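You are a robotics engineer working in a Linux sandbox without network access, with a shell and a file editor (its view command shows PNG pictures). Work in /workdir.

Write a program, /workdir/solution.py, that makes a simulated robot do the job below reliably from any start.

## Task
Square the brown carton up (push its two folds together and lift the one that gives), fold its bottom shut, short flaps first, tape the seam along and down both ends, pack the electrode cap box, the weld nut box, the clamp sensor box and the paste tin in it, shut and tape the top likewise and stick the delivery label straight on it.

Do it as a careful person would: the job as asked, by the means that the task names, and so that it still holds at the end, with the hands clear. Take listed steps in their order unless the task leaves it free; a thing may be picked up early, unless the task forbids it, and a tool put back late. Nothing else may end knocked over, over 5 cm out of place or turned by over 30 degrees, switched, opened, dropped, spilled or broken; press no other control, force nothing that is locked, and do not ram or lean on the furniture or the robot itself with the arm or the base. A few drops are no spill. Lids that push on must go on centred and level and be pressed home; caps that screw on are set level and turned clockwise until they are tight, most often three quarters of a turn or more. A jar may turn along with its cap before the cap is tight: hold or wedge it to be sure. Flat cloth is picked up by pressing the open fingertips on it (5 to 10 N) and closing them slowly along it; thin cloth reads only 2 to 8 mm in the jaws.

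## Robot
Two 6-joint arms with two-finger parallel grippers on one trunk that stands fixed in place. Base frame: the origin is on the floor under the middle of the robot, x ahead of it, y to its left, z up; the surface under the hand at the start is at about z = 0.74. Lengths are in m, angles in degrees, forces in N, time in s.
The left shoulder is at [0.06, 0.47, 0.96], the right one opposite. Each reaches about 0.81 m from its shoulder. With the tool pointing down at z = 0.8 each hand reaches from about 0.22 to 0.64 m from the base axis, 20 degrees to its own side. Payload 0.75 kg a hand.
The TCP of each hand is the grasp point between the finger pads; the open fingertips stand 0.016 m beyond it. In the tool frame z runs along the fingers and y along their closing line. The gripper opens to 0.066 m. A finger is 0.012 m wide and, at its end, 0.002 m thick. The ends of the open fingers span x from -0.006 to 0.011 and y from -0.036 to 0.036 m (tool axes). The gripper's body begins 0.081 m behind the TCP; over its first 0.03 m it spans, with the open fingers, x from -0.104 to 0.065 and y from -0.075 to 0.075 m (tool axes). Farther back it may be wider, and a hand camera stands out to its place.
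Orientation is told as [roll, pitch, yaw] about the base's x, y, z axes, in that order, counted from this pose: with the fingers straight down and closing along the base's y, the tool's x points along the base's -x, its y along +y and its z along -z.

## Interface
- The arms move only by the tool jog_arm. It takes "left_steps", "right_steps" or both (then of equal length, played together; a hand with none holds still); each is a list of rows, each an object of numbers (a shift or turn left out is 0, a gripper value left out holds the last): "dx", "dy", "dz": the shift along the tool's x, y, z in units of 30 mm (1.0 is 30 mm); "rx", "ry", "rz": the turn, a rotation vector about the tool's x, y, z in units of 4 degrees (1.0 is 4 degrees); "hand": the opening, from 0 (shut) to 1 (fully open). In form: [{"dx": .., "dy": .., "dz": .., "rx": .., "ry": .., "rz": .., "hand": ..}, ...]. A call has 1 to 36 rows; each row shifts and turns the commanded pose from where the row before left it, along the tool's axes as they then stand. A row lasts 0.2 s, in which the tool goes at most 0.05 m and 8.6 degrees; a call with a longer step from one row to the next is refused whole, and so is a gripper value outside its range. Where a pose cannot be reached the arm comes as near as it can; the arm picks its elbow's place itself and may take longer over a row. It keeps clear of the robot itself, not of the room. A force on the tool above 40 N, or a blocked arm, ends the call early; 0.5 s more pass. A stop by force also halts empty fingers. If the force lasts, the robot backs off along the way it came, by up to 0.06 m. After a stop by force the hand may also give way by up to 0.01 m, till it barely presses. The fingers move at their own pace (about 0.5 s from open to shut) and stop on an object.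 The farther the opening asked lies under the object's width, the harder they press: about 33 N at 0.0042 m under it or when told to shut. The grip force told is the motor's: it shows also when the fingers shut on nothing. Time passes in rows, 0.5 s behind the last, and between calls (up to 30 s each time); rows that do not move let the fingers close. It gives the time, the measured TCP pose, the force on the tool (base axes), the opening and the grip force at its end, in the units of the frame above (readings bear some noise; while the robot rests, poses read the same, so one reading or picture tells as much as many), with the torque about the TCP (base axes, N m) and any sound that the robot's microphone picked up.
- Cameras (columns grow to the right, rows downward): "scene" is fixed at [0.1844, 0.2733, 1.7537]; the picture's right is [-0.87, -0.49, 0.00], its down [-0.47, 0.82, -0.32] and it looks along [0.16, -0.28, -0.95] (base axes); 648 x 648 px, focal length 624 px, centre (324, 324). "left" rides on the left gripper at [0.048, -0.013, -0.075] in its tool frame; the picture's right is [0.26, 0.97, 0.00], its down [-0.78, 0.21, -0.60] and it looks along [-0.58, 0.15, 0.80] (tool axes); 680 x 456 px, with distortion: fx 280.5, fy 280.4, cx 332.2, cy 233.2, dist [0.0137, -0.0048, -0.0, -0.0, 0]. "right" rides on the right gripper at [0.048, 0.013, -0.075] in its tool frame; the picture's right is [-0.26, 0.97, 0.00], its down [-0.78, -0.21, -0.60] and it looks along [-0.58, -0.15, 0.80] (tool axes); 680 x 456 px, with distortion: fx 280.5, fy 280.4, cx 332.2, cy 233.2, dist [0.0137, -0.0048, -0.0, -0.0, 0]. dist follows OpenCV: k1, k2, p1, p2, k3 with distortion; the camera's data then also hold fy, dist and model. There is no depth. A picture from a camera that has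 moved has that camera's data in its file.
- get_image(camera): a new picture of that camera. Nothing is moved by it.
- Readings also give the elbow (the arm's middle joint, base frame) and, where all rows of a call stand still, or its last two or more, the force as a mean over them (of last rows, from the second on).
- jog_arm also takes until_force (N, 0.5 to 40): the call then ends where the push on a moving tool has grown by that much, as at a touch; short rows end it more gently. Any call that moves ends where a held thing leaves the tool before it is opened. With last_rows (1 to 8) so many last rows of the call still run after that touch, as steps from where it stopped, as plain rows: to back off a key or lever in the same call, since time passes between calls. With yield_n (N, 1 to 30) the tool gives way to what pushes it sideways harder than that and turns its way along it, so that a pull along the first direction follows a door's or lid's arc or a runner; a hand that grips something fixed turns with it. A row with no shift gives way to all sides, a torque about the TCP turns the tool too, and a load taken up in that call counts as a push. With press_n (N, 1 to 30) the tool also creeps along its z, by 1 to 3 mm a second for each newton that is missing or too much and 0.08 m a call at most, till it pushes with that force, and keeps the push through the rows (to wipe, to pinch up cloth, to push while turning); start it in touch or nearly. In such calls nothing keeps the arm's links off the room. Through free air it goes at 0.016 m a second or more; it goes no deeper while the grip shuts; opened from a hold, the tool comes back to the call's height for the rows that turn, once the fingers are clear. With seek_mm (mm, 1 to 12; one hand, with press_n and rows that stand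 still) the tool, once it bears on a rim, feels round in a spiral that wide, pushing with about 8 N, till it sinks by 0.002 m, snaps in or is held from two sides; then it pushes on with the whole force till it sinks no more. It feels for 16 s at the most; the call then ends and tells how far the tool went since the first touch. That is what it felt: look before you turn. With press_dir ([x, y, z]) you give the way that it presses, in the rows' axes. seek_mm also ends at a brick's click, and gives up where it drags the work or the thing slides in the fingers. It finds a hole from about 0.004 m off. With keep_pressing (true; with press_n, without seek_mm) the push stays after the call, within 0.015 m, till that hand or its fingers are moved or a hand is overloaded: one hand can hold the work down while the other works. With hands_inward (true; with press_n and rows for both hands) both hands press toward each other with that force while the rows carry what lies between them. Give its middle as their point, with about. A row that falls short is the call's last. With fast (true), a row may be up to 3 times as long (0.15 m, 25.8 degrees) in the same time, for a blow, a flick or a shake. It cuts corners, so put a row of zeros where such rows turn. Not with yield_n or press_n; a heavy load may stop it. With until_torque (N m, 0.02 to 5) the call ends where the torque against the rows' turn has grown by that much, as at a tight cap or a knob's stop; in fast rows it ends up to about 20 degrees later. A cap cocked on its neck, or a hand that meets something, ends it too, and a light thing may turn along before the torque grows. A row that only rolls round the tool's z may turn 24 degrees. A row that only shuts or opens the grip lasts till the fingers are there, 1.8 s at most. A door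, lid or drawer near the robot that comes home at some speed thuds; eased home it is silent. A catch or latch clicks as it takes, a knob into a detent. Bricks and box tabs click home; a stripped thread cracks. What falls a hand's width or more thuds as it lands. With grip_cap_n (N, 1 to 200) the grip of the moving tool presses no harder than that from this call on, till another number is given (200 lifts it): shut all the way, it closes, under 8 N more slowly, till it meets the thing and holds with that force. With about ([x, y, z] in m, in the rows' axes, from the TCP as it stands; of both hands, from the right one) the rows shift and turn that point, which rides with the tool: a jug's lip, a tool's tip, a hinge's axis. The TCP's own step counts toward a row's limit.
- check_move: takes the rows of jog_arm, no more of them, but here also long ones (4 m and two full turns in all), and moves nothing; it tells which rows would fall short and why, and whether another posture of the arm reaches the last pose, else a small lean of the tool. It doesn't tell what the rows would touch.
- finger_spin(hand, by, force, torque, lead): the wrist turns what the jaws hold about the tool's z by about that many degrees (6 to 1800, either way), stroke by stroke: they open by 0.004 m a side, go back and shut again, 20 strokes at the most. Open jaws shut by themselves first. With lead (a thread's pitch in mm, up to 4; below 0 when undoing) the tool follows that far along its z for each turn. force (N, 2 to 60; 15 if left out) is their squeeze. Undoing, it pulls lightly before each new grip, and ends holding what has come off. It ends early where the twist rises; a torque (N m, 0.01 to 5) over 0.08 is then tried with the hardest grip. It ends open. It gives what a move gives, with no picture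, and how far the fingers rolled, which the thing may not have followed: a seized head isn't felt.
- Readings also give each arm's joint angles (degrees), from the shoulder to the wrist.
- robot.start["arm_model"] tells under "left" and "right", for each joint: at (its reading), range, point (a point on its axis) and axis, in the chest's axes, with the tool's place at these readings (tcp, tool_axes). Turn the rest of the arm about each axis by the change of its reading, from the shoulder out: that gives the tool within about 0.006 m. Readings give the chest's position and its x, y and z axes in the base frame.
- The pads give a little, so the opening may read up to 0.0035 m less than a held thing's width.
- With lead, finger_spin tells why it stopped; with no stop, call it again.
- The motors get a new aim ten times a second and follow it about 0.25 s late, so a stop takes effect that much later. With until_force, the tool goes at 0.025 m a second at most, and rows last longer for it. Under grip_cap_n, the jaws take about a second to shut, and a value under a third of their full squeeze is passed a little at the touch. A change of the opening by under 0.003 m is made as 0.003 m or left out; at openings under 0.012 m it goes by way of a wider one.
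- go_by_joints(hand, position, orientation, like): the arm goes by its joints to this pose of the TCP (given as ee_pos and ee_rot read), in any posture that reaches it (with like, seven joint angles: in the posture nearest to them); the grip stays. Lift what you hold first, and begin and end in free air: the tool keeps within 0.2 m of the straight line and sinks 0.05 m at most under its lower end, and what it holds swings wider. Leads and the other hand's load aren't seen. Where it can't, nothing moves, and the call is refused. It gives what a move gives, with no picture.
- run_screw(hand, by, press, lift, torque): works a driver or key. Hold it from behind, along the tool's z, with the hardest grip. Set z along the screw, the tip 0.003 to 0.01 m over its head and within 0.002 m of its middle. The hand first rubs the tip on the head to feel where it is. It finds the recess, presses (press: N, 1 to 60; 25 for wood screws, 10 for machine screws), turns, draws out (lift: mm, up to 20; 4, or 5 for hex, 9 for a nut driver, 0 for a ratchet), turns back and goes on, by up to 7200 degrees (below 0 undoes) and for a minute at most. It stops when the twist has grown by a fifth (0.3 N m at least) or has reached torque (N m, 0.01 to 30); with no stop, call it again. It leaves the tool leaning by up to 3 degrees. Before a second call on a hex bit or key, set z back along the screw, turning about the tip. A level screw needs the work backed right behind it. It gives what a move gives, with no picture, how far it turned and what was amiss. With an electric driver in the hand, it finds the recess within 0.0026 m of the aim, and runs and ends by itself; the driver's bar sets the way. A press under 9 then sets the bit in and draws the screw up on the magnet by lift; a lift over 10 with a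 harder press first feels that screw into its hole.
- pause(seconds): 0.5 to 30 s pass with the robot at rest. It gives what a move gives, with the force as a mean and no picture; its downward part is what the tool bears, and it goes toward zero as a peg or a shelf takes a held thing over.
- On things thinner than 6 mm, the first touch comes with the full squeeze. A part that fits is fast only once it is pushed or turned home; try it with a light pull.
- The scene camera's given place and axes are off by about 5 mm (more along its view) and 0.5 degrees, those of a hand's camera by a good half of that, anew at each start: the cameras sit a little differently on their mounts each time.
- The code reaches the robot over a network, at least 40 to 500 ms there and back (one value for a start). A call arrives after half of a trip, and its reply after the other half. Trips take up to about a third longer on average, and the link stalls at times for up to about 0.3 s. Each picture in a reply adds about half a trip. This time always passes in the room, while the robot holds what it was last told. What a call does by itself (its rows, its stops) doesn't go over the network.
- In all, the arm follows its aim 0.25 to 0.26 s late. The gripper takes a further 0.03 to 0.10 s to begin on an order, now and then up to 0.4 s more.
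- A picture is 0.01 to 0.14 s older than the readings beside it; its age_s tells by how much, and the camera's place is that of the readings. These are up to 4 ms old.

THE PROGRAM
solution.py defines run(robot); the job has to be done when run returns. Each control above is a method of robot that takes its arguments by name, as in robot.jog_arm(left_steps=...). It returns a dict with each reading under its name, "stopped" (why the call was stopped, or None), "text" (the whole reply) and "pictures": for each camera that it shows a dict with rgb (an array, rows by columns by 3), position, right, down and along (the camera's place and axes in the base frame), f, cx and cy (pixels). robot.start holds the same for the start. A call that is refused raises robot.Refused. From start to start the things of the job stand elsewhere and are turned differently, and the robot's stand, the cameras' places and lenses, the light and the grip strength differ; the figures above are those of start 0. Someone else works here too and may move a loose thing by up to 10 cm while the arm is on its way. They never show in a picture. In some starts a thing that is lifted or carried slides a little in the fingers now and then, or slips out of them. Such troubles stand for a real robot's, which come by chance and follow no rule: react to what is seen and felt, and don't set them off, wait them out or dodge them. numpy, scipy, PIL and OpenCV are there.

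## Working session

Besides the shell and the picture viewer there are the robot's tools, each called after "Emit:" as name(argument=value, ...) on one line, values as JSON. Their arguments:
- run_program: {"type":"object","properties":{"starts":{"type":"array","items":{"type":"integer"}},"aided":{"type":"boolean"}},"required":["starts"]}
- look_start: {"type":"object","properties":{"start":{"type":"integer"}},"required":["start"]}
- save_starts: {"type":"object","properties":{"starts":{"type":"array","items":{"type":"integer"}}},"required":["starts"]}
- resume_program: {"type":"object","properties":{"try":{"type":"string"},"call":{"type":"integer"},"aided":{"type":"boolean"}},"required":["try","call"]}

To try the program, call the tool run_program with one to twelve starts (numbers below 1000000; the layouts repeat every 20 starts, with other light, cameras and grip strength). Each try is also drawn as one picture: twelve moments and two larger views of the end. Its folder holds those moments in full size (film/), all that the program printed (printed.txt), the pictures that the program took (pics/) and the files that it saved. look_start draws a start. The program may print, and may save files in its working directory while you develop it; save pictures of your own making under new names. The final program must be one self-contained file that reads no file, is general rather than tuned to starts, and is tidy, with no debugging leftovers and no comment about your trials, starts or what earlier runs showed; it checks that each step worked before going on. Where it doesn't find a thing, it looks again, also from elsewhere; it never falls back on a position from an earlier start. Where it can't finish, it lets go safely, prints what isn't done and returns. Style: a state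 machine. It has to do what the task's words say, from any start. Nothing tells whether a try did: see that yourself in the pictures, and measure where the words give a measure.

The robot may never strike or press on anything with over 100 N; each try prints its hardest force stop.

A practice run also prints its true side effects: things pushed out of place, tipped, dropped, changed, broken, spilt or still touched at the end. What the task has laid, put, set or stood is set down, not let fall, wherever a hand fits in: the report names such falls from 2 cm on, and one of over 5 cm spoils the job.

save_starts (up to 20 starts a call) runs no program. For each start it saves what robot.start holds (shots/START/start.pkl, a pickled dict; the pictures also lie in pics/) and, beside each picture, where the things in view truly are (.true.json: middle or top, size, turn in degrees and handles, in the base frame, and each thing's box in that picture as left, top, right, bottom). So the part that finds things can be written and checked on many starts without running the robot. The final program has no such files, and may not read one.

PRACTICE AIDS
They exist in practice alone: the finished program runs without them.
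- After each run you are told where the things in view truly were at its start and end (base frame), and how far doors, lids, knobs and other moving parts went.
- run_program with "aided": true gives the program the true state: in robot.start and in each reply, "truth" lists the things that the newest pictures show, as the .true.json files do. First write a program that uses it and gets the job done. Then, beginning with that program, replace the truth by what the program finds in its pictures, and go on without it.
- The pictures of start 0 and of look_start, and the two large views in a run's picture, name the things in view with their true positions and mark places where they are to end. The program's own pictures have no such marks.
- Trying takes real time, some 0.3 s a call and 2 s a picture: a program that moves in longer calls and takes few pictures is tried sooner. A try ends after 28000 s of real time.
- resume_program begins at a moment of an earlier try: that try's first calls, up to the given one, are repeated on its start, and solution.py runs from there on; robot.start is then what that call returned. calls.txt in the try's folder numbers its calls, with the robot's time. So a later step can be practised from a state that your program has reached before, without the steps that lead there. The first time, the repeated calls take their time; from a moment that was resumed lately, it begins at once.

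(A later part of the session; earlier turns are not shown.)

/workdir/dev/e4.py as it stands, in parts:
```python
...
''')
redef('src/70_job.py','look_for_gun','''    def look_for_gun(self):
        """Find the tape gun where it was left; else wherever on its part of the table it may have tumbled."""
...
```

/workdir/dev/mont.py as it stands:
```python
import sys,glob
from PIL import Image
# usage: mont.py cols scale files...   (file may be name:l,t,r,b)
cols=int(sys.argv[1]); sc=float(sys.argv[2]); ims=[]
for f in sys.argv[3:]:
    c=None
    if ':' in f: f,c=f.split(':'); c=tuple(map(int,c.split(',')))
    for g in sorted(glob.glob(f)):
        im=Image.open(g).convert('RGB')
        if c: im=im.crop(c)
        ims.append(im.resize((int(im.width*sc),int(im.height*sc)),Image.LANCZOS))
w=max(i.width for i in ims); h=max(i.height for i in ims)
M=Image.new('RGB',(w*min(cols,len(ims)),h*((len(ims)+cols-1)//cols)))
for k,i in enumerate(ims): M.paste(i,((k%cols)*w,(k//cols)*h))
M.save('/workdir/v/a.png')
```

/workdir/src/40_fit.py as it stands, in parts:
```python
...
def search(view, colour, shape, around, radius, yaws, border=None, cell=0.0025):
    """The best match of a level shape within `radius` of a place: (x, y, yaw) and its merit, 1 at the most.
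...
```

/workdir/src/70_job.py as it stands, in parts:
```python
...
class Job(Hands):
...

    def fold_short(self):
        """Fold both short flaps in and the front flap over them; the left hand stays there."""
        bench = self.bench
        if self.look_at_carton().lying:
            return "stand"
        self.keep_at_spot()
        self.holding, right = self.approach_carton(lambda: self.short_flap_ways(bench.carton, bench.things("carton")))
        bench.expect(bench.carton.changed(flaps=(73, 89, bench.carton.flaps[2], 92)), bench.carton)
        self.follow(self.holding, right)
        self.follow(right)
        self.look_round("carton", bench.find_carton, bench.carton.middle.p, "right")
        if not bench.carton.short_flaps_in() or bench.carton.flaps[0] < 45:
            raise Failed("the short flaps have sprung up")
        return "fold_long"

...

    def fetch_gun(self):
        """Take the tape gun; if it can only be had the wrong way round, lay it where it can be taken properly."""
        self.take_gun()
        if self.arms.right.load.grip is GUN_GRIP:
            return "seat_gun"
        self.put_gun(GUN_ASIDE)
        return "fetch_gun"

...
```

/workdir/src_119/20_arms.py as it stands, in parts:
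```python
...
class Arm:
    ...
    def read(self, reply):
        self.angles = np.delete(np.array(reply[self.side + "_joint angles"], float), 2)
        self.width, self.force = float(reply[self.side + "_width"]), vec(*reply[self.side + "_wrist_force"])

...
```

```bash
cd /workdir; grep -n "def " src/70_job.py | head -80; python - <<'E'
import re
s=open('src/70_job.py').read()
i=s.index('    def fold_short'); j=s.index('    def fetch_gun')
print(s[i:j])
E
ls runs/129_start78 runs/129_start78/film; sed -n 134,147p runs/129_start78/calls.txt | cut -c1-200
```

```text
28:def held_gun(grip, droops=()):
34:def hanging_gun(spin):
39:def held_item(item, grip):
43:def held_label(grip):
50:    def __init__(self, robot):
60:    def survey(self):
80:    def clear(self):
107:    def choose_spot(self, sealed):
111:        def merits(spot):
133:    def loose_items(self):
138:    def look_at_carton(self):
142:    def approach_carton(self, plan):
147:    def opening_ways(self, *without, carton=None):
153:        def right_way(choice):
156:        def ways(goal):
165:    def feel_table(self, way):
173:    def square(self):
177:        def slack():
219:    def carrying_ways(self, start, end, roll, contacts, *without):
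221:        def ways(contact):
229:    def standing_ways(self, carton, *without):
232:    def carry(self, plan, end):
237:    def stand(self):
248:    def turning_ways(self, start, end, *without):
251:    def keep_at_spot(self):
257:        def plan():
264:    def short_flap_ways(self, carton, things):
267:    def fold_short(self):
282:    def fold_long(self):
286:        def approach(side, way, choices):
307:    def hold_shut(self):
319:    def gun_way(self, gun, opening, grips):
321:        def way(choice):
328:    def look_for_gun(self):
339:    def approach_gun(self, plan):
342:    def close_on_gun(self, force=200):
348:    def topple_gun(self):
351:    def flip_gun(self):
361:    def recline_gun(self):
370:    def take_gun(self):
383:    def let_go_of_gun(self, place):
388:    def put_gun(self, place):
397:    def fetch_gun(self):
405:    def see_grip(self, views):
413:    def seat_gun(self):
428:    def taping_ways(self, carton, grip, things):
437:        def ways(far):
448:    def roll(self, way, onto=0 * Z, paying=True):
461:    def finish_strip(self, way):
470:    def tape(self):
475:        def enter():
503:    def return_gun(self):
508:    def check_tape(self):
523:    def turn_over(self):
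535:    def approach_item(self, item, plan):
538:    def handling(self, side, item, tilts, onward):
542:        def ways(grip):
549:    def take(self, item, plan):
566:    def put(self, way):
578:    def free_places(self, item, places, suits=lambda pose: True):
585:    def setting(self, side, load, poses):
589:    def move_item(self, item, **poses):
591:        def setting(side, load):
596:    def put_aside(self, side):
601:    def packing(self, side, load):
607:    def pack(self):
620:        def plan():
623:        def suits(pose):
633:    def look_for(self, item):
647:    def laying(self, carton, grip, *without, places=(0, 0.02, 0.04)):
652:    def label_place(self):
655:    def label_ways(self, carton, *without):
660:        def ways(grip):
667:    def peel_label(self):
678:    def dabbing(self, label, stations, opening):
683:    def lay_label(self):
706:    def find_stuck_label(self):
717:    def press_label(self):
733:    def tidy(self):
747:    def withdraw(self):
    def fold_short(self):
        """Fold both short flaps in and the front flap over them; the left hand stays there."""
        bench = self.bench
        if self.look_at_carton().lying:
            return "stand"
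        self.keep_at_spot()
        self.holding, right = self.approach_carton(lambda: self.short_flap_ways(bench.carton, bench.things("carton")))
        bench.expect(bench.carton.changed(flaps=(73, 89, bench.carton.flaps[2], 92)), bench.carton)
        self.follow(self.holding, right)
        self.follow(right)
        self.look_round("carton", bench.find_carton, bench.carton.middle.p, "right")
        if not bench.carton.short_flaps_in() or bench.carton.flaps[0] < 45:
            raise Failed("the short flaps have sprung up")
        return "fold_long"

    def fold_long(self):
        """Fold both long flaps down; the left hand stays on them."""
        arms, bench = self.arms, self.bench

        def approach(side, way, choices):
            return self.approach_carton(lambda: [self.choose(side, lambda choice: way(bench.carton, choice), choices, bench.things("carton"))])[0]

        back = approach("right", back_flap_way, BACK_FLAP_SLANTS)
        self.follow(back)
        arms.grip("right", 0)
        if not 0.001 < arms.right.width < 0.009:
            raise Failed("the right hand has missed the back flap")
        bench.expect(bench.carton.changed(flaps=(43, 89, 74, 89)))
        self.follow(back)
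        self.follow(self.holding)
        front = approach("left", front_flap_way, (42, 35, 50))
        bench.expect(*(bench.carton.changed(flaps=(front, 90, back, 90)) for front in (90, 43) for back in (90, 42)))
        for way in (front, back, front):
            self.follow(way)
        self.look_round("carton", bench.find_carton, bench.carton.middle.p, "right")
        if bench.carton.flaps.min() < 75:
            raise Failed("the long flaps are not shut")
        self.pressing = arms.left.key
        return "fetch_gun"

    def hold_shut(self):
        """Press on the long flaps again, which some tape keeps down already."""
        bench = self.bench
        things = bench.things("carton")
        if least_merit(self.taping_ways(bench.carton, GUN_GRIP, things)) < 0.1:
            self.keep_at_spot()
        self.follow(*self.approach_carton(lambda: [self.choose("left", partial(holding_way, bench.carton), (42, 35, 50), things)]))
        self.pressing = self.arms.left.key
        return "fetch_gun"

    # ------------------------------------------------------------ taping

    def gun_way(self, gun, opening, grips):
        """The right hand's way down to the gun, or down with it; the jaws may meet its handle somewhat askew."""
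        def way(choice):
            grip, twist = choice
            return lowering_way(gun @ Pose(grip.p, turn(twist * Z) @ grip.R), opening, 0.08 if opening else 0.14)

        choices = [(grip, twist) for grip in grips for twist in (0, 5, -5, 10, -10, 15, -15, 20, -20)]
        return self.choose("right", way, choices, self.bench.things("gun"), good=0.35)

    def look_for_gun(self):
        """Find the tape gun where it was left; else wherever on its part of the table it may have tumbled."""
        bench = self.bench
        if not bench.gun_upset:
            with suppress(Failed):
                return self.look_round("tape gun", bench.find_gun, bench.gun(0.05, 0, 0), "right")
        for near in (place_of(bench.gun), *GUN_SEARCH):
            with suppress(Failed):
                return self.look_round("tape gun", partial(bench.find_tumbled_gun, near), gun_resting(near)(0.05, 0, 0), "right")
        raise Failed("the tape gun is not to be seen")

    def approach_gun(self, plan):
        return self.approach("tape gun", self.bench.find_gun, lambda: self.bench.gun, lambda: [plan(self.bench.gun)])[0]

    def close_on_gun(self, force=200):
        self.arms.grip("right", 0, force)
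        if not 0.014 < self.arms.right.width < 0.028:
            self.bench.gun_upset = True
            raise Failed("the right hand has missed the tape gun")

    def topple_gun(self):
        self.follow(self.approach_gun(lambda gun: self.choose("right", partial(toppling_way, gun), range(0, 360, 45), self.bench.things("gun"))))

    def flip_gun(self):
        """Turn the gun end over end: it pivots in a light grip on its tail."""
        bench = self.bench
        way = self.approach_gun(lambda gun: self.choose("right", partial(raising_way, gun), (180, 0), bench.things("gun"), good=0.35))
        self.follow(way)
        self.close_on_gun(PIVOTING_GRIP)
        bench.gun, self.arms.right.load = None, hanging_gun(way.choice)
        self.follow(way)
        self.recline_gun()

    def recline_gun(self):
        """Lay the gun, which hangs by its tail, on its side."""
        grip = self.arms.right.load.grip
        way = self.choose("right", lambda place: reclining_way(place, grip), RECLINING_PLACES, self.bench.things(), good=0.4, holding=NOTHING)
        self.enter(way)
        self.arms.grip("right", 0, PIVOTING_GRIP)
        self.follow(way)
        self.let_go_of_gun(way.choice)

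    def take_gun(self):
        bench = self.bench
        self.look_for_gun()
        if bench.gun_rest != "on its side":
            {"on edge": self.topple_gun, "upside down": self.flip_gun}[bench.gun_rest]()
            bench.gun_upset = True
            self.look_for_gun()
        way = self.approach_gun(lambda gun: self.gun_way(gun, 0.046, (GUN_GRIP, GUN_GRIP_REVERSED)))
        self.follow(way)
        self.close_on_gun()
        self.gun_home, bench.gun, self.arms.right.load = self.gun_home or bench.gun, None, held_gun(way.choice[0], GUN_DROOPS)
        self.shift("right", 0.14 * Z)

    def let_go_of_gun(self, place):
        self.arms.grip("right", 0.046)
        self.bench.gun, self.arms.right.load = place, NOTHING
        self.shift("right", 0.08 * Z)

    def put_gun(self, place):
        arms = self.arms
        grip = min((GUN_GRIP, GUN_GRIP_REVERSED), key=lambda grip: grip.gap(arms.right.load.grip)[1])
        arms.right.load = held_gun(grip, GUN_DROOPS)
        way = self.gun_way(place, None, [grip])
        self.enter(way)
        self.follow(way)
        self.let_go_of_gun(arms.right.goal @ grip.inverse())


runs/129_start78:
calls.txt
carton_105.pkl
carton_112.pkl
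carton_121.pkl
carton_126.pkl
carton_134.pkl
carton_137.pkl
carton_153.pkl
carton_158.pkl
carton_163.pkl
carton_168.pkl
carton_173.pkl
carton_178.pkl
carton_183.pkl
carton_188.pkl
carton_193.pkl
carton_198.pkl
carton_203.pkl
carton_208.pkl
carton_213.pkl
carton_218.pkl
carton_223.pkl
carton_228.pkl
carton_233.pkl
carton_238.pkl
carton_83.pkl
carton_88.pkl
film
film.png
gun_241.pkl
gun_244.pkl
gun_248.pkl
gun_258.pkl
gun_37.pkl
gun_40.pkl
log.txt
pics
printed.txt
solution.py
state_0.pkl
state_100.pkl
state_114.pkl
state_134.pkl
state_141.pkl
state_146.pkl
state_163.pkl
state_178.pkl
state_193.pkl
state_208.pkl
state_223.pkl
state_238.pkl
state_258.pkl
state_34.pkl
state_63.pkl
state_83.pkl

runs/129_start78/film:
00_0s.png
01_58s.png
02_112s.png
03_158s.png
04_213s.png
05_328s.png
06_388s.png
07_454s.png
08_481s.png
09_514s.png
10_541s.png
11_591s.png
134 347.4 s get_image
135 351.7 s jog_arm
136 351.8 s get_image
137 352.0 s get_image
138 354.1 s jog_arm
139 355.1 s jog_arm
140 359.4 s jog_arm
141 363.2 s jog_arm
142 364.2 s jog_arm
143 366.7 s jog_arm
144 369.2 s jog_arm
145 371.6 s jog_arm
146 374.1 s jog_arm
147 377.0 s jog_arm
```

View /workdir/runs/129_start78/film.png

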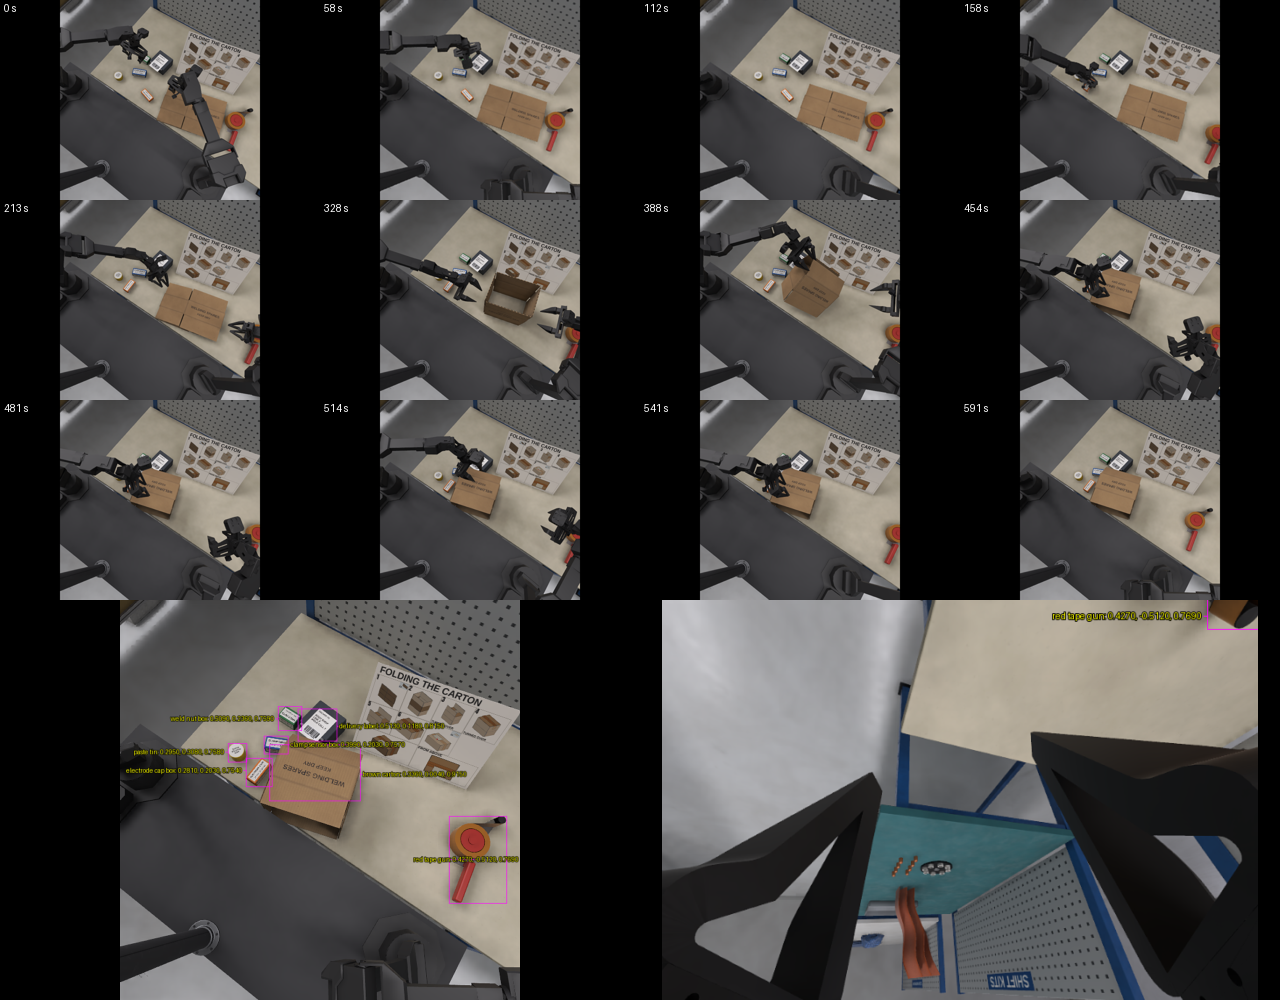

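```bash
cd /workdir; grep -c "held thing left" runs/129*/log.txt runs/125*/log.txt | tr '\n' ' '; echo; grep -h -B3 "STOP.*held thing left" runs/12[59]*/log.txt | grep -E "STOP|==" | cut -c1-90; python - <<'E'
s=open('src/50_ways.py').read()
import re
for n in ('short_flap_way','left_flap_way','back_flap_way','front_flap_way','holding_way'):
    m=re.search(r'^def %s\(.*?(?=^def |\Z)'%n,s,re.S|re.M)
    if m: print(m.group(0))
E
grep -n "^def " src/50_ways.py; sed -n 264,266p src/70_job.py; ls runs/129_start78/pics | sed -n 36,58p | tr '\n' ' '
```

```text
runs/129_start61/log.txt:0 runs/129_start62/log.txt:4 runs/129_start63/log.txt:4 runs/129_start65/log.txt:2 runs/129_start66/log.txt:0 runs/129_start68/log.txt:4 runs/129_start70/log.txt:2 runs/129_start71/log.txt:8 runs/129_start73/log.txt:0 runs/129_start75/log.txt:4 runs/129_start76/log.txt:4 runs/129_start78/log.txt:2 runs/125_start40/log.txt:2 runs/125_start41/log.txt:2 runs/125_start44/log.txt:2 runs/125_start47/log.txt:2 runs/125_start48/log.txt:4 runs/125_start49/log.txt:2 runs/125_start52/log.txt:4 runs/125_start54/log.txt:4 runs/125_start56/log.txt:0 runs/125_start57/log.txt:8 runs/125_start58/log.txt:6 runs/125_start59/log.txt:0 
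   STOP #132 t338 stopped in row 7 (left hand): the held thing left the tool; the commande
   STOP #120 t333 stopped in row 7 (left hand): the held thing left the tool; the commande
   STOP #157 t432 stopped in row 7 (left hand): the held thing left the tool; the commande
   STOP #148 t444 stopped in row 7 (left hand): the held thing left the tool; the commande
   STOP #131 t340 stopped in row 7 (left hand): the held thing left the tool; the commande
#395 t913 cpu35 pic114 == fold_long
   STOP #396 t915 stopped in row 3 (left hand): the held thing left the tool; the commande
   STOP #147 t419 stopped in row 7 (left hand): the held thing left the tool; the commande
   STOP #115 t326 stopped in row 7 (left hand): the held thing left the tool; the commande
#383 t895 cpu113 pic116 == fold_long
   STOP #384 t897 stopped in row 3 (left hand): the held thing left the tool; the commande
   STOP #144 t402 stopped in row 7 (left hand): the held thing left the tool; the commande
   STOP #401 t1057 stopped in row 7 (left hand): the held thing left the tool; the command
   STOP #139 t372 stopped in row 7 (left hand): the held thing left the tool; the commande
#204 t520 cpu26 pic68 == return_gun
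   STOP #208 t539 stopped in row 8 (right hand): the held thing left the tool; the command
   STOP #403 t980 stopped in row 7 (left hand): the held thing left the tool; the commande
   STOP #131 t358 stopped in row 7 (right hand): the held thing left the tool; the command
   STOP #133 t361 stopped in row 5 (left hand): the held thing left the tool; the commande
   STOP #134 t364 stopped in row 10 (left hand): the held thing left the tool; the command
   STOP #131 t367 stopped in row 7 (left hand): the held thing left the tool; the commande
   STOP #395 t1019 stopped in row 16 (left hand): the held thing left the tool; the comman
   STOP #405 t1038 stopped in row 7 (left hand): the held thing left the tool; the command
   STOP #407 t1043 stopped in row 17 (left hand): the held thing left the tool; the comman
   STOP #143 t395 stopped in row 7 (right hand): the held thing left the tool; the command
   STOP #133 t378 stopped in row 7 (right hand): the held thing left the tool; the command
#393 t1009 cpu43 pic112 == fold_long
   STOP #399 t1024 stopped in row 18 (left hand): the held thing left the tool; the comman
   STOP #369 t928 stopped in row 17 (left hand): the held thing left the tool; the command
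   STOP #128 t334 stopped in row 7 (right hand): the held thing left the tool; the command
   STOP #251 t617 stopped in row 6 (left hand): the held thing left the tool; the commande
#395 t906 cpu81 pic122 == fold_long
   STOP #396 t909 stopped in row 3 (left hand): the held thing left the tool; the commande
   STOP #135 t381 stopped in row 7 (left hand): the held thing left the tool; the commande
   STOP #408 t1059 stopped in row 3 (left hand): the held thing left the tool; the command
   STOP #149 t384 stopped in row 7 (left hand): the held thing left the tool; the commande
   STOP #437 t1025 stopped in row 7 (left hand): the held thing left the tool; the command
   STOP #128 t339 stopped in row 7 (left hand): the held thing left the tool; the commande
def short_flap_way(side, carton, bearing):
    """Fold a short flap in with one finger, rolling the hand so that the other brings the front flap over it; draw out.

    The finger starts high on the flap, because a harder push on both ends would buckle the open tube.
    """
    s = SIDES[side]
    wall = carton.flap(1, side, 0) @ Pose(R=turn(s * 90 * Z))

    def key(angle, spin=0, opening=FULL_OPENING, gap=0.004, inward=0, down=0, out=0.0, pace=0.015):
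        radius = np.interp(angle, (21, 90), (0.05 if carton.sealed else 0.068, 0.035))
        tip = vec(-0.034, s * (radius * sind(angle) - gap * cosd(angle) - out), radius * cosd(angle) + gap * sind(angle) + 0.4 * out)
        pose = Pose(wall(tip), carton.pose.R @ turn(bearing * Z) @ leaning(side, 62, s * spin)) @ Pose((0, s * (opening / 2 + 0.001), -0.016))
        return Key(pose, opening, wall.R @ vec(0, s * inward, -down), pace)

    outside, inside = key(90, 90, gap=0.008, out=0.09, pace=0.01), key(90, 90, gap=0.008, pace=0.01)
    keys = [outside, inside]
    if not carton.short_flaps_in():
        keys = [key(0, gap=0.03), key(0, gap=0.008, pace=0.01)]
        keys += [key(angle, inward=np.interp(angle, (0, 42, 98), (0, 4, 0)), down=6 * angle / 98) for angle in range(7, 99, 7)]
        keys += [key(98, spin, gap=0.002, down=6) for spin in (30, 60)]
    keys += [key(98, 90, opening, gap=0.002, down=6) for opening in (FULL_OPENING, 0.022, 0.022)]
    return [keys, [key(98, 90, gap=0.002, down=4), inside, outside]]



def back_flap_way(carton, slant):
    """The right hand comes round the back flap's edge; swings it most of the way down; slips off it."""
    def key(angle, opening, out=0.0, down=0):
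        flap = carton.flap(1, "back", angle)
        ahead = cosd(slant) * flap.R[:, 1] - sind(slant) * flap.R[:, 2]
        return Key(Pose(flap(0, -0.115, 0.066) - out * ahead, axes_zy(ahead, flap.R[:, 0])), opening, -down * Z, 0.012)

    start = min(carton.flaps[2], 70)
    return [[key(start, 0.04, 0.05), key(start, 0.04)], [key(angle, 0, down=4) for angle in np.linspace(start, 75, 7)[1:]],
            [key(75, 0.012), key(75, 0.012), key(75, 0.012, 0.05)]]



def front_flap_way(carton, tilt):
    """One finger of the left hand swings the front flap down while the other comes over the back flap; both press them shut."""
    R = carton.pose.R @ leaning("left", tilt)

    def key(angle, gap=0.004, down=0):
        tip = carton.flap(1, "front", angle)(gap, -0.085, np.interp(angle, (35, 75), (0.068, 0.056)))
        return Key(tool_at(tip, R, vec(0, -FULL_OPENING / 2 - 0.001, 0.016)), FULL_OPENING, -down * Z, 0.01)

    return [[key(30, 0.025)] + [key(angle, down=down) for angle, down in zip(np.linspace(30, 75, 7), np.linspace(1, 8, 7))],
            holding_way(carton, tilt)[0][1:]]



def holding_way(carton, tilt):
    """The left hand presses both long flaps shut, with a finger on each."""
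    return [[Key(tool_at(carton.pose(0, 0.085, HALF_HEIGHT + height), carton.pose.R @ leaning("left", tilt)), FULL_OPENING, -down * Z, 0.004)
             for height, down in ((0.035, 0), (0.002, 18))]]



8:def leaning(side, tilt, spin=0.0):
14:def opening_way(side, carton, goal, slant, along, lean=40, rise=0.006):
49:def sliding_keys(squeeze, shift):
55:def creasing_way(underside, slant, along, farthest=135):
66:def carrying_way(side, start, end, contact, roll, spin, bearing):
91:def short_flap_way(side, carton, bearing):
115:def back_flap_way(carton, slant):
127:def holding_way(carton, tilt):
133:def front_flap_way(carton, tilt):
145:def steadying_way(carton, across, bearing, tilt):
152:def gun_over(carton, y, z, lean, tip=0):
157:def taping_way(carton, grip, near, near_tip, far, far_tip):
190:def lowering_way(pose, opening, height=0.08):
195:def toppling_way(gun, spin):
201:def raising_way(gun, spin):
209:def reclining_way(gun, grip):
218:def packing_way(carton, item, grip, spin, lean):
227:def label_grip(skew, flip):
232:def tipped(label, pitch, shift=0 * Z):
237:def peeling_way(label, grip, pitch):
244:def laying_way(place, grip, pitch):
255:def dabbing_way(place, stations, opening, tilt, spin):
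    def short_flap_ways(self, carton, things):
        return [self.choose(side, lambda bearing: short_flap_way(side, carton, SIDES[side] * bearing), (0, 5, 10, 15), things) for side in SIDES]

046_scene.png 049_scene.json 049_scene.png 050_right.json 050_right.png 052_scene.json 052_scene.png 053_right.json 053_right.png 065_scene.json 065_scene.png 066_left.json 066_left.png 086_scene.json 086_scene.png 087_left.json 087_left.png 088_right.json 088_right.png 103_scene.json 103_scene.png 104_left.json 104_left.png 
```

```bash
cd /workdir; cat src/65_hands.py; sed -n 745,830p src/70_job.py
```

```text
# ---------------------------------------------------------------- planning and looking

PARK = vec(-55, -42, 122, 0, 80, 0)


class Way:
    """A hand's keys in stages, with what was chosen for them, how well the arm gets through them, and its joint path."""

    def __init__(self, side, stages=(), choice=None, merit=-np.inf, path=None):
        self.side, self.stages, self.choice, self.merit, self.path = side, list(stages), choice, merit, path

    def moved(self, shift):
        stages = [[Key(shift @ key.pose, key.opening, shift.R @ key.push, key.pace) for key in stage] for stage in self.stages]
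        return Way(self.side, stages, self.choice, self.merit, self.path)


def first_good(options, merit=lambda option: option.merit, good=0.8):
    """The first option that is good enough, else the best one."""
    best = None
    for option in options:
        if best is None or merit(option) > merit(best):
            best = option
        if merit(best) > good:
            break
    return best


def least_merit(ways):
    return min(way.merit for way in ways)


class Hands:
    """Chooses the hands' ways among the things on the bench, and takes hands and cameras where they are needed."""

    def __init__(self, robot):
        self.arms = Arms(robot)
        self.bench = Bench(robot, self.arms)

    def choose(self, side, make, choices, clear, touched=(), good=0.8, holding=None, bend=1):
        """The way `make(choice)` for the first of the choices that the arm manages well, else for the best.

        `holding` tells what the hand will hold by then, if not what it holds now; `bend` is the side to which the wrist is best bent.
        """
        clear, touched = Crowd(clear), Crowd(list(touched) + FURNITURE)
        arm, best = copy.copy(self.arms[side]), Way(side)
        if holding:
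            arm.load, arm.width = holding, holding.width
        for choice in choices:
            stages = make(choice)
            merit, path = arm.rehearse(sum(stages, []), clear, touched, bend, best.merit)
            if merit > best.merit:
                best = Way(side, stages, choice, merit, path)
            if merit > good:
                break
        return best

    def with_room(self, move):
        """Make a free move; if it finds no way, park the idle hands and try again."""
        try:
            move()
        except NoWay:
            for side in ("left", "right", "left"):
                if self.arms[side].idle():
                    with suppress(NoWay):
                        self.park(side)
            move()

    def enter(self, *ways):
        """Take the hands to where their ways begin."""
        def move():
            for way in ways:
                arm, second = self.arms[way.side], self.arms[other(way.side)]
                crowd = Crowd(second.solids())
                if len(ways) == 1 and second.idle() and min(arm.clearance(q, crowd, arm.width) for q in way.path) < 0.012:
                    self.park(second.side)
                self.arms.travel(way.side, way.path[0], self.bench.things(), way.stages[0][0].opening)

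        for way in ways:
            if way.merit < 0:
                raise Failed(f"the {way.side} hand cannot get at its work")
        self.with_room(move)

    def follow(self, *ways):
        """Go through the next stage of each way, in step."""
        self.arms.follow(**{way.side: way.stages.pop(0) for way in ways})

    def shift(self, side, shift, pace=0.012):
        """Move a hand straight by so much, no longer pushing."""
        goal = self.arms[side].goal
        self.arms.follow(**{side: [Key(goal), Key(goal + shift, pace=pace)]})

    def back_off(self, side):
        """Take a hand out of whatever it may touch, in short straight steps."""
        arm = self.arms[side]
        crowd = Crowd(self.bench.things() + FURNITURE + self.arms[other(side)].solids())

        def merit(direction):
            path = arm.line(arm.q, [Key(arm.goal + length * direction) for length in (0.01, 0.025, 0.04)])
            if not path or min(map(comfort, path)) < min(0, comfort(arm.q)):
                return -np.inf
            return np.mean([arm.clearance(q, crowd, arm.width) for q in path]) + 0.006 * direction @ natural + 0.02 * min(comfort(path[-1]), 1)

        for _ in range(4):
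            natural = -arm.goal.R[:, 2] if arm.load is NOTHING else Z
            directions = [unit(natural + aside) for aside in (0 * Z, Z, -X, Y, -Y, 2 * Y, -2 * Y, X)]
            if arm.clearance(arm.q, crowd, arm.width) < 0.025 and merit(max(directions, key=merit)) > -np.inf:
                self.shift(side, 0.04 * max(directions, key=merit), pace=0.005)

    def watch(self, target, offsets):
        self.with_room(lambda: [self.aim(side, target, offset) for side, offset in offsets.items()])

    def aim(self, side, target, offset):
        """Take a hand's camera to about `offset` from the target, with the target clear of the fingers."""
        arm, things = self.arms[side], self.bench.things()
        crowd = Crowd(things + FURNITURE + self.arms[other(side)].solids())
        toward = unit((shoulder(side) - target - offset) * (1, 1, 0))
        options = []
        for detour in (0 * Z, 0.06 * Z, 0.06 * toward, 0.06 * toward + 0.07 * Z, 0.14 * toward, 0.14 * toward + 0.1 * Z, 0.24 * toward):
            eye = target + offset + detour
            for roll in range(0, 360, 15):
                camera = Pose(eye, axes_zx(target - eye, vec(1, 0.2, 0.1)) @ turn(roll * Z) @ turn(-20 * X))
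                q = arm.reach(camera @ CAMERA_ON_TOOL[side].inverse())
                if q is not None and comfort(q) > 0.6:
                    options.append((norm((q - arm.q) * (1, 1, 1, 0.6, 0.6, 0.4)) + 1000 * norm(detour), q))
        for _, q in sorted(options, key=lambda option: option[0]):
            if arm.clearance(q, crowd, FULL_OPENING) > 0.035:
                return self.arms.travel(side, q, things, FULL_OPENING if arm.load is NOTHING else None)
        self.park(side)

    def park(self, side):
        if np.abs(self.arms[side].q - PARK).max() > 5:
            self.arms.travel(side, PARK, self.bench.things(), FULL_OPENING if self.arms[side].load is NOTHING else None)

    def look_round(self, name, find, target, *sides):
        """Find a thing near the target with the scene camera and these hands' cameras, from one place after another."""
        for bearing, distance, height in ((0, 0.28, 0.22), (30, 0.2, 0.3), (-30, 0.3, 0.28)):
            self.watch(target, {side: turn(SIDES[side] * (bearing - 100) * Z) @ vec(distance, 0, height) for side in sides})
            if find(self.bench.pictures(*sides)):
                return
        raise Failed(f"the {name} is not to be seen")

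    def approach(self, name, find, where, plan):
        """Take the hands to the ways that `plan` gives, and give these once the thing is seen to be still there."""
        confirmed = False
        for _ in range(4):
            ways, before = plan(), where()
            sides = [way.side for way in ways]
            self.enter(*ways)
            seen = find(self.bench.pictures(*sides))
            if confirmed and not seen:
                return ways
            if not seen:
                self.look_round(name, find, before.p, *sides)
            distance, angle = before.gap(where())
            confirmed = distance < 0.012 and angle < 6
            if confirmed and seen:
                return [way.moved(where() @ before.inverse()) for way in ways]
        raise Failed(f"the {name} does not stay in its place")
        return "withdraw"

    def withdraw(self):
        for side in SIDES:
            self.with_room(lambda: self.park(side))

    # ------------------------------------------------------------ running

    def tick(self, step):
        if step in self.to_do:
            self.to_do.remove(step)
            self.failures.clear()

    def note_failure(self, state, reason):
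        print(f"{state}: {reason}")
        self.failures[state] += 1
        self.failed_state = self.failed_state if state == "recover" else state
        return "recover" if self.failures[state] <= RETRIES else "give_up"

    def free_hands(self):
        """Find out what the hands still hold, and take them out of what they touch; a hand that holds the flaps shut stays."""
        arms = self.arms
        for side in SIDES:
            arm = arms[side]
            if arm.load is not NOTHING:
                with suppress(Failed):
                    arms.grip(side, 0)
                arms.wait(1.5)
            if arm.has_lost_load():
                self.bench.dropped(arm.load.thing, arm.pose @ arm.load.grip.inverse())
                self.fallen += [arm.load.thing] * isinstance(arm.load.thing, Item)
                arm.load = NOTHING
        for side in ("left", "right"):
            arm = arms[side]
            if arm.load is NOTHING and arm.opening in (0, None) and arm.width < 0.06:
                arms.grip(side, arm.width + 0.01)
        if self.pressing:
            arms.follow(left=[self.pressing])
        self.back_off("right")
        if not self.pressing:
            self.back_off("left")

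    def recover(self):
        """After a failure, get the hands free and name the state that takes the job up again."""
        self.free_hands()
        for side in SIDES:
            if isinstance(self.arms[side].load.thing, Item):
                self.put_aside(side)
        while self.fallen:
            self.look_for(self.fallen.pop())
        if self.arms.left.load.thing == "label":
            return "lay_label"
        if np.array_equal(self.arms.right.load.grip.p, GUN_TAIL):
            self.recline_gun()
        if self.arms.right.load is not NOTHING:
            self.put_gun(GUN_ASIDE)
        return "fetch_gun" if self.pressing else TAKE_UP.get(self.failed_state, self.failed_state)

    def give_up(self):
        """Let go of all, put the tape gun back and take the hands away, as far as that can be done."""
        self.pressing = None
        for state in ("recover", "tidy", "free_hands", "withdraw"):
            try:
                self.step(state)
            except Failed as failure:
                print(f"{state}: {failure}")

    def step(self, state):
        return getattr(self, state)()

    def run(self, state="survey"):
        while state:
            try:
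                state = self.step(state)
            except Failed as failure:
                state = self.note_failure(state, failure)
        print("not done: " + ", ".join(self.to_do) if self.to_do else "done")


def run(robot):
    Job(robot).run()
```

```bash
cd /workdir; cat src/20_arms.py | sed -n '/^class Arms/,$p'; sed -n '/def find_carton/,/def untaped/p' src/60_bench.py; ls runs/129_start78/pics/*.png | sed 's/.*\///' | sed -n 36,58p | tr '\n' ' '; python dev/mont.py 3 0.75 runs/129_start78/pics/13[3-7]_*.png runs/129_start78/pics/15[1-3]_*.png
```

```text
class Arms:
    """Both arms, moved together through jog_arm."""

    def __init__(self, robot):
        self.robot = robot
        self.left, self.right = Arm("left"), Arm("right")
        self.sounds = Counter()
        self.note(robot.start)
        self.left.take_measured()
        self.right.take_measured()

    def __getitem__(self, side):
        return getattr(self, side)

    def note(self, reply):
        self.left.read(reply)
        self.right.read(reply)
        self.sounds.update(re.findall(r"\w+", " ".join(re.findall(r"heard:(.*)", reply.get("text", "")))))

    def anchor(self, side, q):
        """Send a free arm by its joints to a goal near by, so that later steps count from a known place; tells whether it went."""
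        arm = self[side]
        aimed = copy.copy(arm)
        command = aimed.command_for(q)
        pose = forward(side, command)
        try:
            reply = self.robot.go_by_joints(hand=side, position=pose.p.tolist(), orientation=to_euler(pose.R).tolist(),
                                            like=np.insert(command, 2, 0).tolist())
        except self.robot.Refused:
            return False
        arm.q, arm.lead, arm.sent, arm.adrift = q, aimed.lead, pose, False
        self.check(reply)
        return True

    def jog(self, **arguments):
        try:
            reply = self.robot.jog_arm(**arguments)
        except self.robot.Refused as refusal:
            reply = dict(self.robot.pause(seconds=0.5), stopped=f"refused: {refusal}")
        self.check(reply)

    def check(self, reply):
        """See that a move has run to its end with nothing lost."""
        self.note(reply)
        if reply["stopped"]:
            self.left.take_measured()
            self.right.take_measured()
            raise Stopped(reply["stopped"])
        for side in SIDES:
            self[side].adrift |= f"{side} hand out of reach" in reply["text"]
            if self[side].has_lost_load():
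                raise Failed(f"the {self[side].load.thing} has slipped out of the {side} hand")

    def play(self, paths):
        """Run equally long paths of joint angles, each with an opening and a push."""
        standing = {side: (self[side].q, self[side].opening, self[side].push) for side in SIDES}
        rows, owners = {side: [] for side in paths}, []
        for index, moments in enumerate(zip(*paths.values())):
            targets, count = {}, 1
            for side, (q, _, push) in zip(paths, moments):
                arm = self[side]
                arm.push, swing = push, np.abs(q - arm.q).max()
                targets[side] = forward(side, arm.command_for(q))
                distance, angle = arm.sent.gap(targets[side])
                count = max(count, distance / 0.048, angle / 8.3, swing / 12.5)
            for left in range(int(np.ceil(count)), 0, -1):
                owners.append(index)
                for side, (_, opening, _) in zip(paths, moments):
                    rows[side].append(self[side].row_to(self[side].sent.toward(targets[side], 1 / left), opening))
        for first in range(0, len(owners), 36):
            try:
                self.jog(**{side + "_steps": rows[side][first:first + 36] for side in paths})
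            except Stopped as stop:
                brushed = re.search(r"row (\d+) \((left|right) hand\): the held thing left", str(stop))
                if not brushed or self[brushed[2]].load is not NOTHING:
                    raise
                index = owners[min(first + int(brushed[1]), len(owners)) - 1]
                return self.play({side: paths.get(side, [standing[side]] * (owners[-1] + 1))[index:] for side in SIDES})

    def follow(self, **tracks):
        """Move one hand or both, in step, straight from key to key."""
        between = {side: [] for side in tracks}
        at = {side: self[side].key for side in tracks}
        for keys in zip(*tracks.values()):
            count = max(at[side].rows_to(key, self[side].load.point) for side, key in zip(tracks, keys))
            for side, key in zip(tracks, keys):
                between[side] += [at[side].toward(key, i / count, self[side].load.point) for i in range(1, count + 1)]
                at[side] = key
        paths = {side: self[side].line(self[side].q, keys) for side, keys in between.items()}
        if None in paths.values():
            raise Failed("an arm cannot follow its path")
        self.play({side: [(q, key.opening, key.push) for q, key in zip(paths[side], between[side])] for side in tracks})

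    def travel(self, side, end, things, opening=None, margin=0.025, barred=()):
        """A free move to joint angles, round the things and the other arm."""
        arm = self[side]
        crowd = Crowd(things + FURNITURE + self[other(side)].solids())
        if arm.clearance(end, crowd, arm.width if opening is None else opening) < 0 or len(barred) > 4:
            raise NoWay(f"there is no room where the {side} hand is to go")
        narrow = arm.width if opening is None else min(arm.width, opening)
        narrowing = opening if narrow == opening else None
        stops = find_route(arm, end, crowd, narrow, margin, barred)
        path = [arm.q] * (1 + int((arm.width - narrow) / 0.04))
        for a, b in zip(stops, stops[1:]):
            if flips(a, b):
                # Rows cannot tell the arm how to pass through a straight wrist; it does that by its joints.
                self.play({side: [(q, narrowing, 0 * Z) for q in path]})
                if not self.anchor(side, b):
                    return self.travel(side, end, things, opening, margin, (*barred, arm.goal.p))
                path = []
            elif arm.load is NOTHING:
                path += joint_steps(side, a, b, 0.04, 7.5)
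            else:
                path += [a + (b - a) * sind(angle) ** 2 for angle in np.linspace(0, 90, 3 + len(joint_steps(side, a, b, 0.02, 4)))]
        self.play({side: [(q, narrowing, 0 * Z) for q in path] + [(end, opening, 0 * Z)] * 2 * (narrowing != opening)})
        astray = norm(arm.pose.p - arm.goal.p) > 0.009 or np.abs(arm.angles + arm.zero - end).max() > 10
        if (arm.adrift or astray) and not self.anchor(side, end) and astray:
            self.left.take_measured()
            self.right.take_measured()
            raise Failed(f"the {side} arm has not got where it was to go")

    def sink(self, side, depth, step):
        """Lower a hand step by step, by `depth` at the most; tells whether it is held up."""
        arm = self[side]
        start, free, lag = arm.goal, arm.force[2], max((arm.pose.p - arm.goal.p)[2], 0)
        for down in np.arange(step, depth + step / 2, step):
            self.follow(**{side: [Key(start + -down * Z)]})
            if (arm.pose.p - arm.goal.p)[2] > lag + 0.002 or arm.force[2] > free + 10:
                return True
        return False

    def grip(self, side, opening, force=200):
        self[side].opening = opening
        self.jog(grip_cap_n=force, **{side + "_steps": [{"hand": float(np.clip(opening / FULL_OPENING, 0, 1))}]})

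    def wait(self, seconds):
        self.note(self.robot.pause(seconds=seconds))
    def find_carton(self, views):
        """Fit each shape that the carton may have, and keep the one that covers most card and least else."""
        def fitted(carton, place):
            def shaped(values):
                return carton.changed(place=values[:3], spread=values[3], flaps=values[4:])

            doubt = [0.01, 0.01, 4, 0.5 if carton.sealed else 6] + [0.1 if carton.lying else 6] * 4
            values, shares = fit(views, "card", lambda values: shaped(values).pieces(), [*place, carton.spread, *carton.flaps], doubt, 0.02)
            return max(np.sort(shares)[-2:].mean(), shares.max() - 0.25), shaped(values)

        def searched(carton):
            yaws = carton.place[2] + np.arange(-40, 41, 5)
            place, _ = search(views[0], "card", lambda place: carton.changed(place=place).pieces(), carton.place, 0.16, yaws, cell=0.004)
            return carton.place if place is None else place

        guesses = [self.carton] + self.doubts
        found = [fitted(guess, guess.place) for guess in guesses]
        if max(share for share, _ in found) < 0.85:
            found += [fitted(guess, searched(guess)) for guess in guesses]
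        share, carton = max(found, key=lambda option: sum(coverage(view, "card", option[1].pieces()) for view in views))
        if share > 0.6:
            self.expect(carton)
        return share > 0.6

    def find_grip(self, views, grip):
        """The right tool's pose in the axes of the gun that it holds, which was `grip`; None if the views do not show it."""
        def shifted(values):
            return grip @ Pose(values[:3], turn(values[3:]))

        def pieces(values):
            return gun_pieces(self.arms.right.pose @ shifted(values).inverse(), True)

        found = [fit(views, "gun", pieces, (0, 0, 0, 0, droop, 0), (0.005, 0.002, 0.003, 1, 5, 1.5), 0.02) for droop in (0, 14, 28, 42)]
        values, shares = max(found, key=lambda option: option[1].sum())
        return shifted(values) if shares.max() > 0.45 else None

    def find_label_grip(self, views, grip):
        """The left tool's pose in the axes of the label that it holds, which was `grip`; None if the views do not show it."""
        def slid(values):
            return Pose(LABEL_PINCH + (*values[:2], 0), turn(values[2] * Z)) @ Pose(-LABEL_PINCH)

        def pieces(values):
            label = tipped(self.arms.left.pose @ grip.inverse() @ slid(values), values[3]) @ Pose(R=turn(values[4] * X))
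            return [Solid(label, LABEL_SIZE).corners()]

        found = [fit(views, "white", pieces, (0, 0, twist, 3, 0), (0.006, 0.006, 8, 8, 3)) for twist in (0, -15, 15, -30, 30)]
        values, shares = max(found, key=lambda option: sum(coverage(view, "white", pieces(option[0])) for view in views))
        print('   label in hand', values, shares)
        return slid(values).inverse() @ grip if shares.max() > 0.6 else None

    def find_stuck_label(self, views, place):
        """The pose of the label that was laid at `place` on the carton, or None."""
        found = locate(views, "white", lambda spot: [Solid(level((*spot[:2], place.p[2]), spot[2]), LABEL_SIZE).corners()],
                       place_of(place), range(0, 180, 6), 0.6)
        return None if found is None else level((*found[:2], place.p[2]), wrap(found[2] - heading(place.R[:, 0]), 180) + heading(place.R[:, 0]))

    def untaped(self, views):
129_right.png 134_scene.png 135_left.png 136_right.png 144_scene.png 145_left.png 146_right.png 149_scene.png 150_left.png 151_right.png 159_scene.png 160_right.png 162_scene.png 163_right.png 178_scene.png 179_left.png 180_right.png 183_scene.png 184_left.png 185_right.png 188_scene.png 189_left.png 190_right.png 
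```

View /workdir/v/a.png

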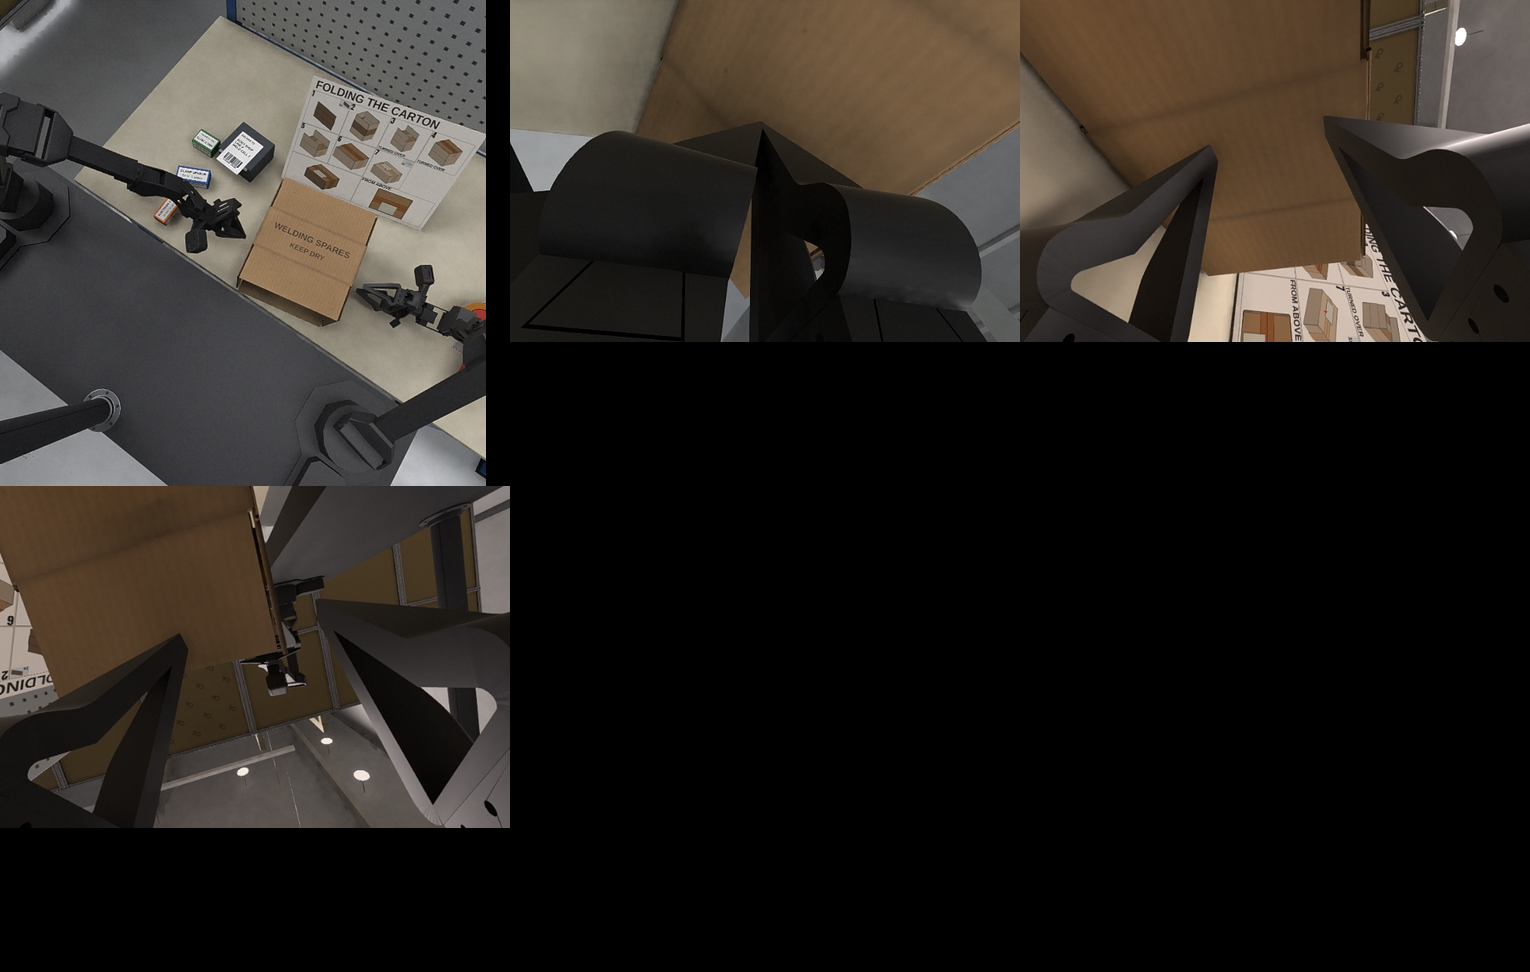

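```bash
cd /workdir; python dev/mont.py 3 0.75 runs/129_start78/pics/1{59,60,63,78,79,80}_*.png; grep -n "STOP #141" runs/129_start78/log.txt; sed -n '/^class Arm:/,/^def /p' src/20_arms.py | sed -n '/def take_measured/,/def reach/p' | head -60
```

```text
41:   STOP #141 t363 stopped in row 16 (left hand): the force on the tool passed its limit at 40 N (the readings are from after the stop); the commanded pose is now the measured one F [-4,8,1] [3,1,0]
    def take_measured(self):
        """The robot has set its command so that the arm stays where it is; that command is only roughly known."""
        self.lead, self.push, self.opening, self.adrift = np.zeros(6), np.zeros(3), None, True
        self.q = self.angles + self.zero
        self.sent = forward(self.side, self.angles - 0.65 * SAG_PER_NM * weight_torques(self.side, self.q, NOTHING))

    def command_for(self, q):
        """Step the goal to q; gives the joint angles to ask for so that the arm gets there."""
        self.lead = np.clip(self.lead + (q - self.q) / 0.2, -1, 1)
        self.q = q
        torques = weight_torques(self.side, q, self.load)
        friction = FRICTION + FRICTION_PER_NM * np.abs(torques)
        give = GIVE_PER_NM * push_torques(self.side, q, self.push, self.load.point)
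        if give.any():
            give *= min(1, FARTHEST_AIM / max(norm(forward(self.side, q + give).p - forward(self.side, q).p), 1e-6))
        return q - self.zero - SAG_PER_NM * torques + self.lead * friction + give

    def row_to(self, pose, opening):
        """The row of jog_arm that takes the command on to this pose."""
        step, self.sent = self.sent.inverse() @ pose, pose
        row = dict(zip(("dx", "dy", "dz", "rx", "ry", "rz"), np.r_[step.p / 0.03, rotvec(step.R) / 4].tolist()))
        if opening is not None:
            self.opening, row["hand"] = opening, float(np.clip(opening / FULL_OPENING, 0, 1))
        return row

    def frames(self, q):
        tool, points, axes = chain(self.side, q)
        return tool + self.shift, Pose(points[3] + self.shift, axes_zy(points[3] - points[2], axes[4]))

    def solids(self, q=None, width=None):
        tool, forearm = self.frames(self.q if q is None else q)
        parts = hand_solids(self.width if width is None else width) + self.load.solids
        return [part.moved(tool) for part in parts] + [FOREARM_PART.moved(forearm)]

    def clearance(self, q, crowd, width):
        """How far the arm is from the crowd; without a width, the fingers and what they hold do not count."""
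        tool, forearm = self.frames(q)
        hand = WRIST_SKIN if width is None else np.vstack([hand_skin(width), self.load.skin])
        return min(crowd.distance(tool(hand)), crowd.distance(forearm(FOREARM_SKIN)))

    def line(self, start, keys):
        """Joint angles for a row of keys, or None where the arm cannot follow them."""
        path = [start]
        for key in keys:
            path.append(self.reach(key.pose, path[-1]))
            if path[-1] is None or np.abs(path[-1] - path[-2]).max() > 100:
                return None
        return path[1:]

    def rehearse(self, keys, clear, touched, bend, bar):
        """How well the arm would get through the keys (1 at best, below 0 if not at all), and its joint path.

        It is to keep off the crowd `clear`; only its fingers may touch the crowd `touched`.
        Ways that do no better than `bar` are not followed up.
        """
        best = (-np.inf, None)
        if not all(postures(self.side, key.pose + -self.shift) for key in keys):
            return best
        keys = filled_in(keys)
        for first in postures(self.side, keys[0].pose + -self.shift):
```

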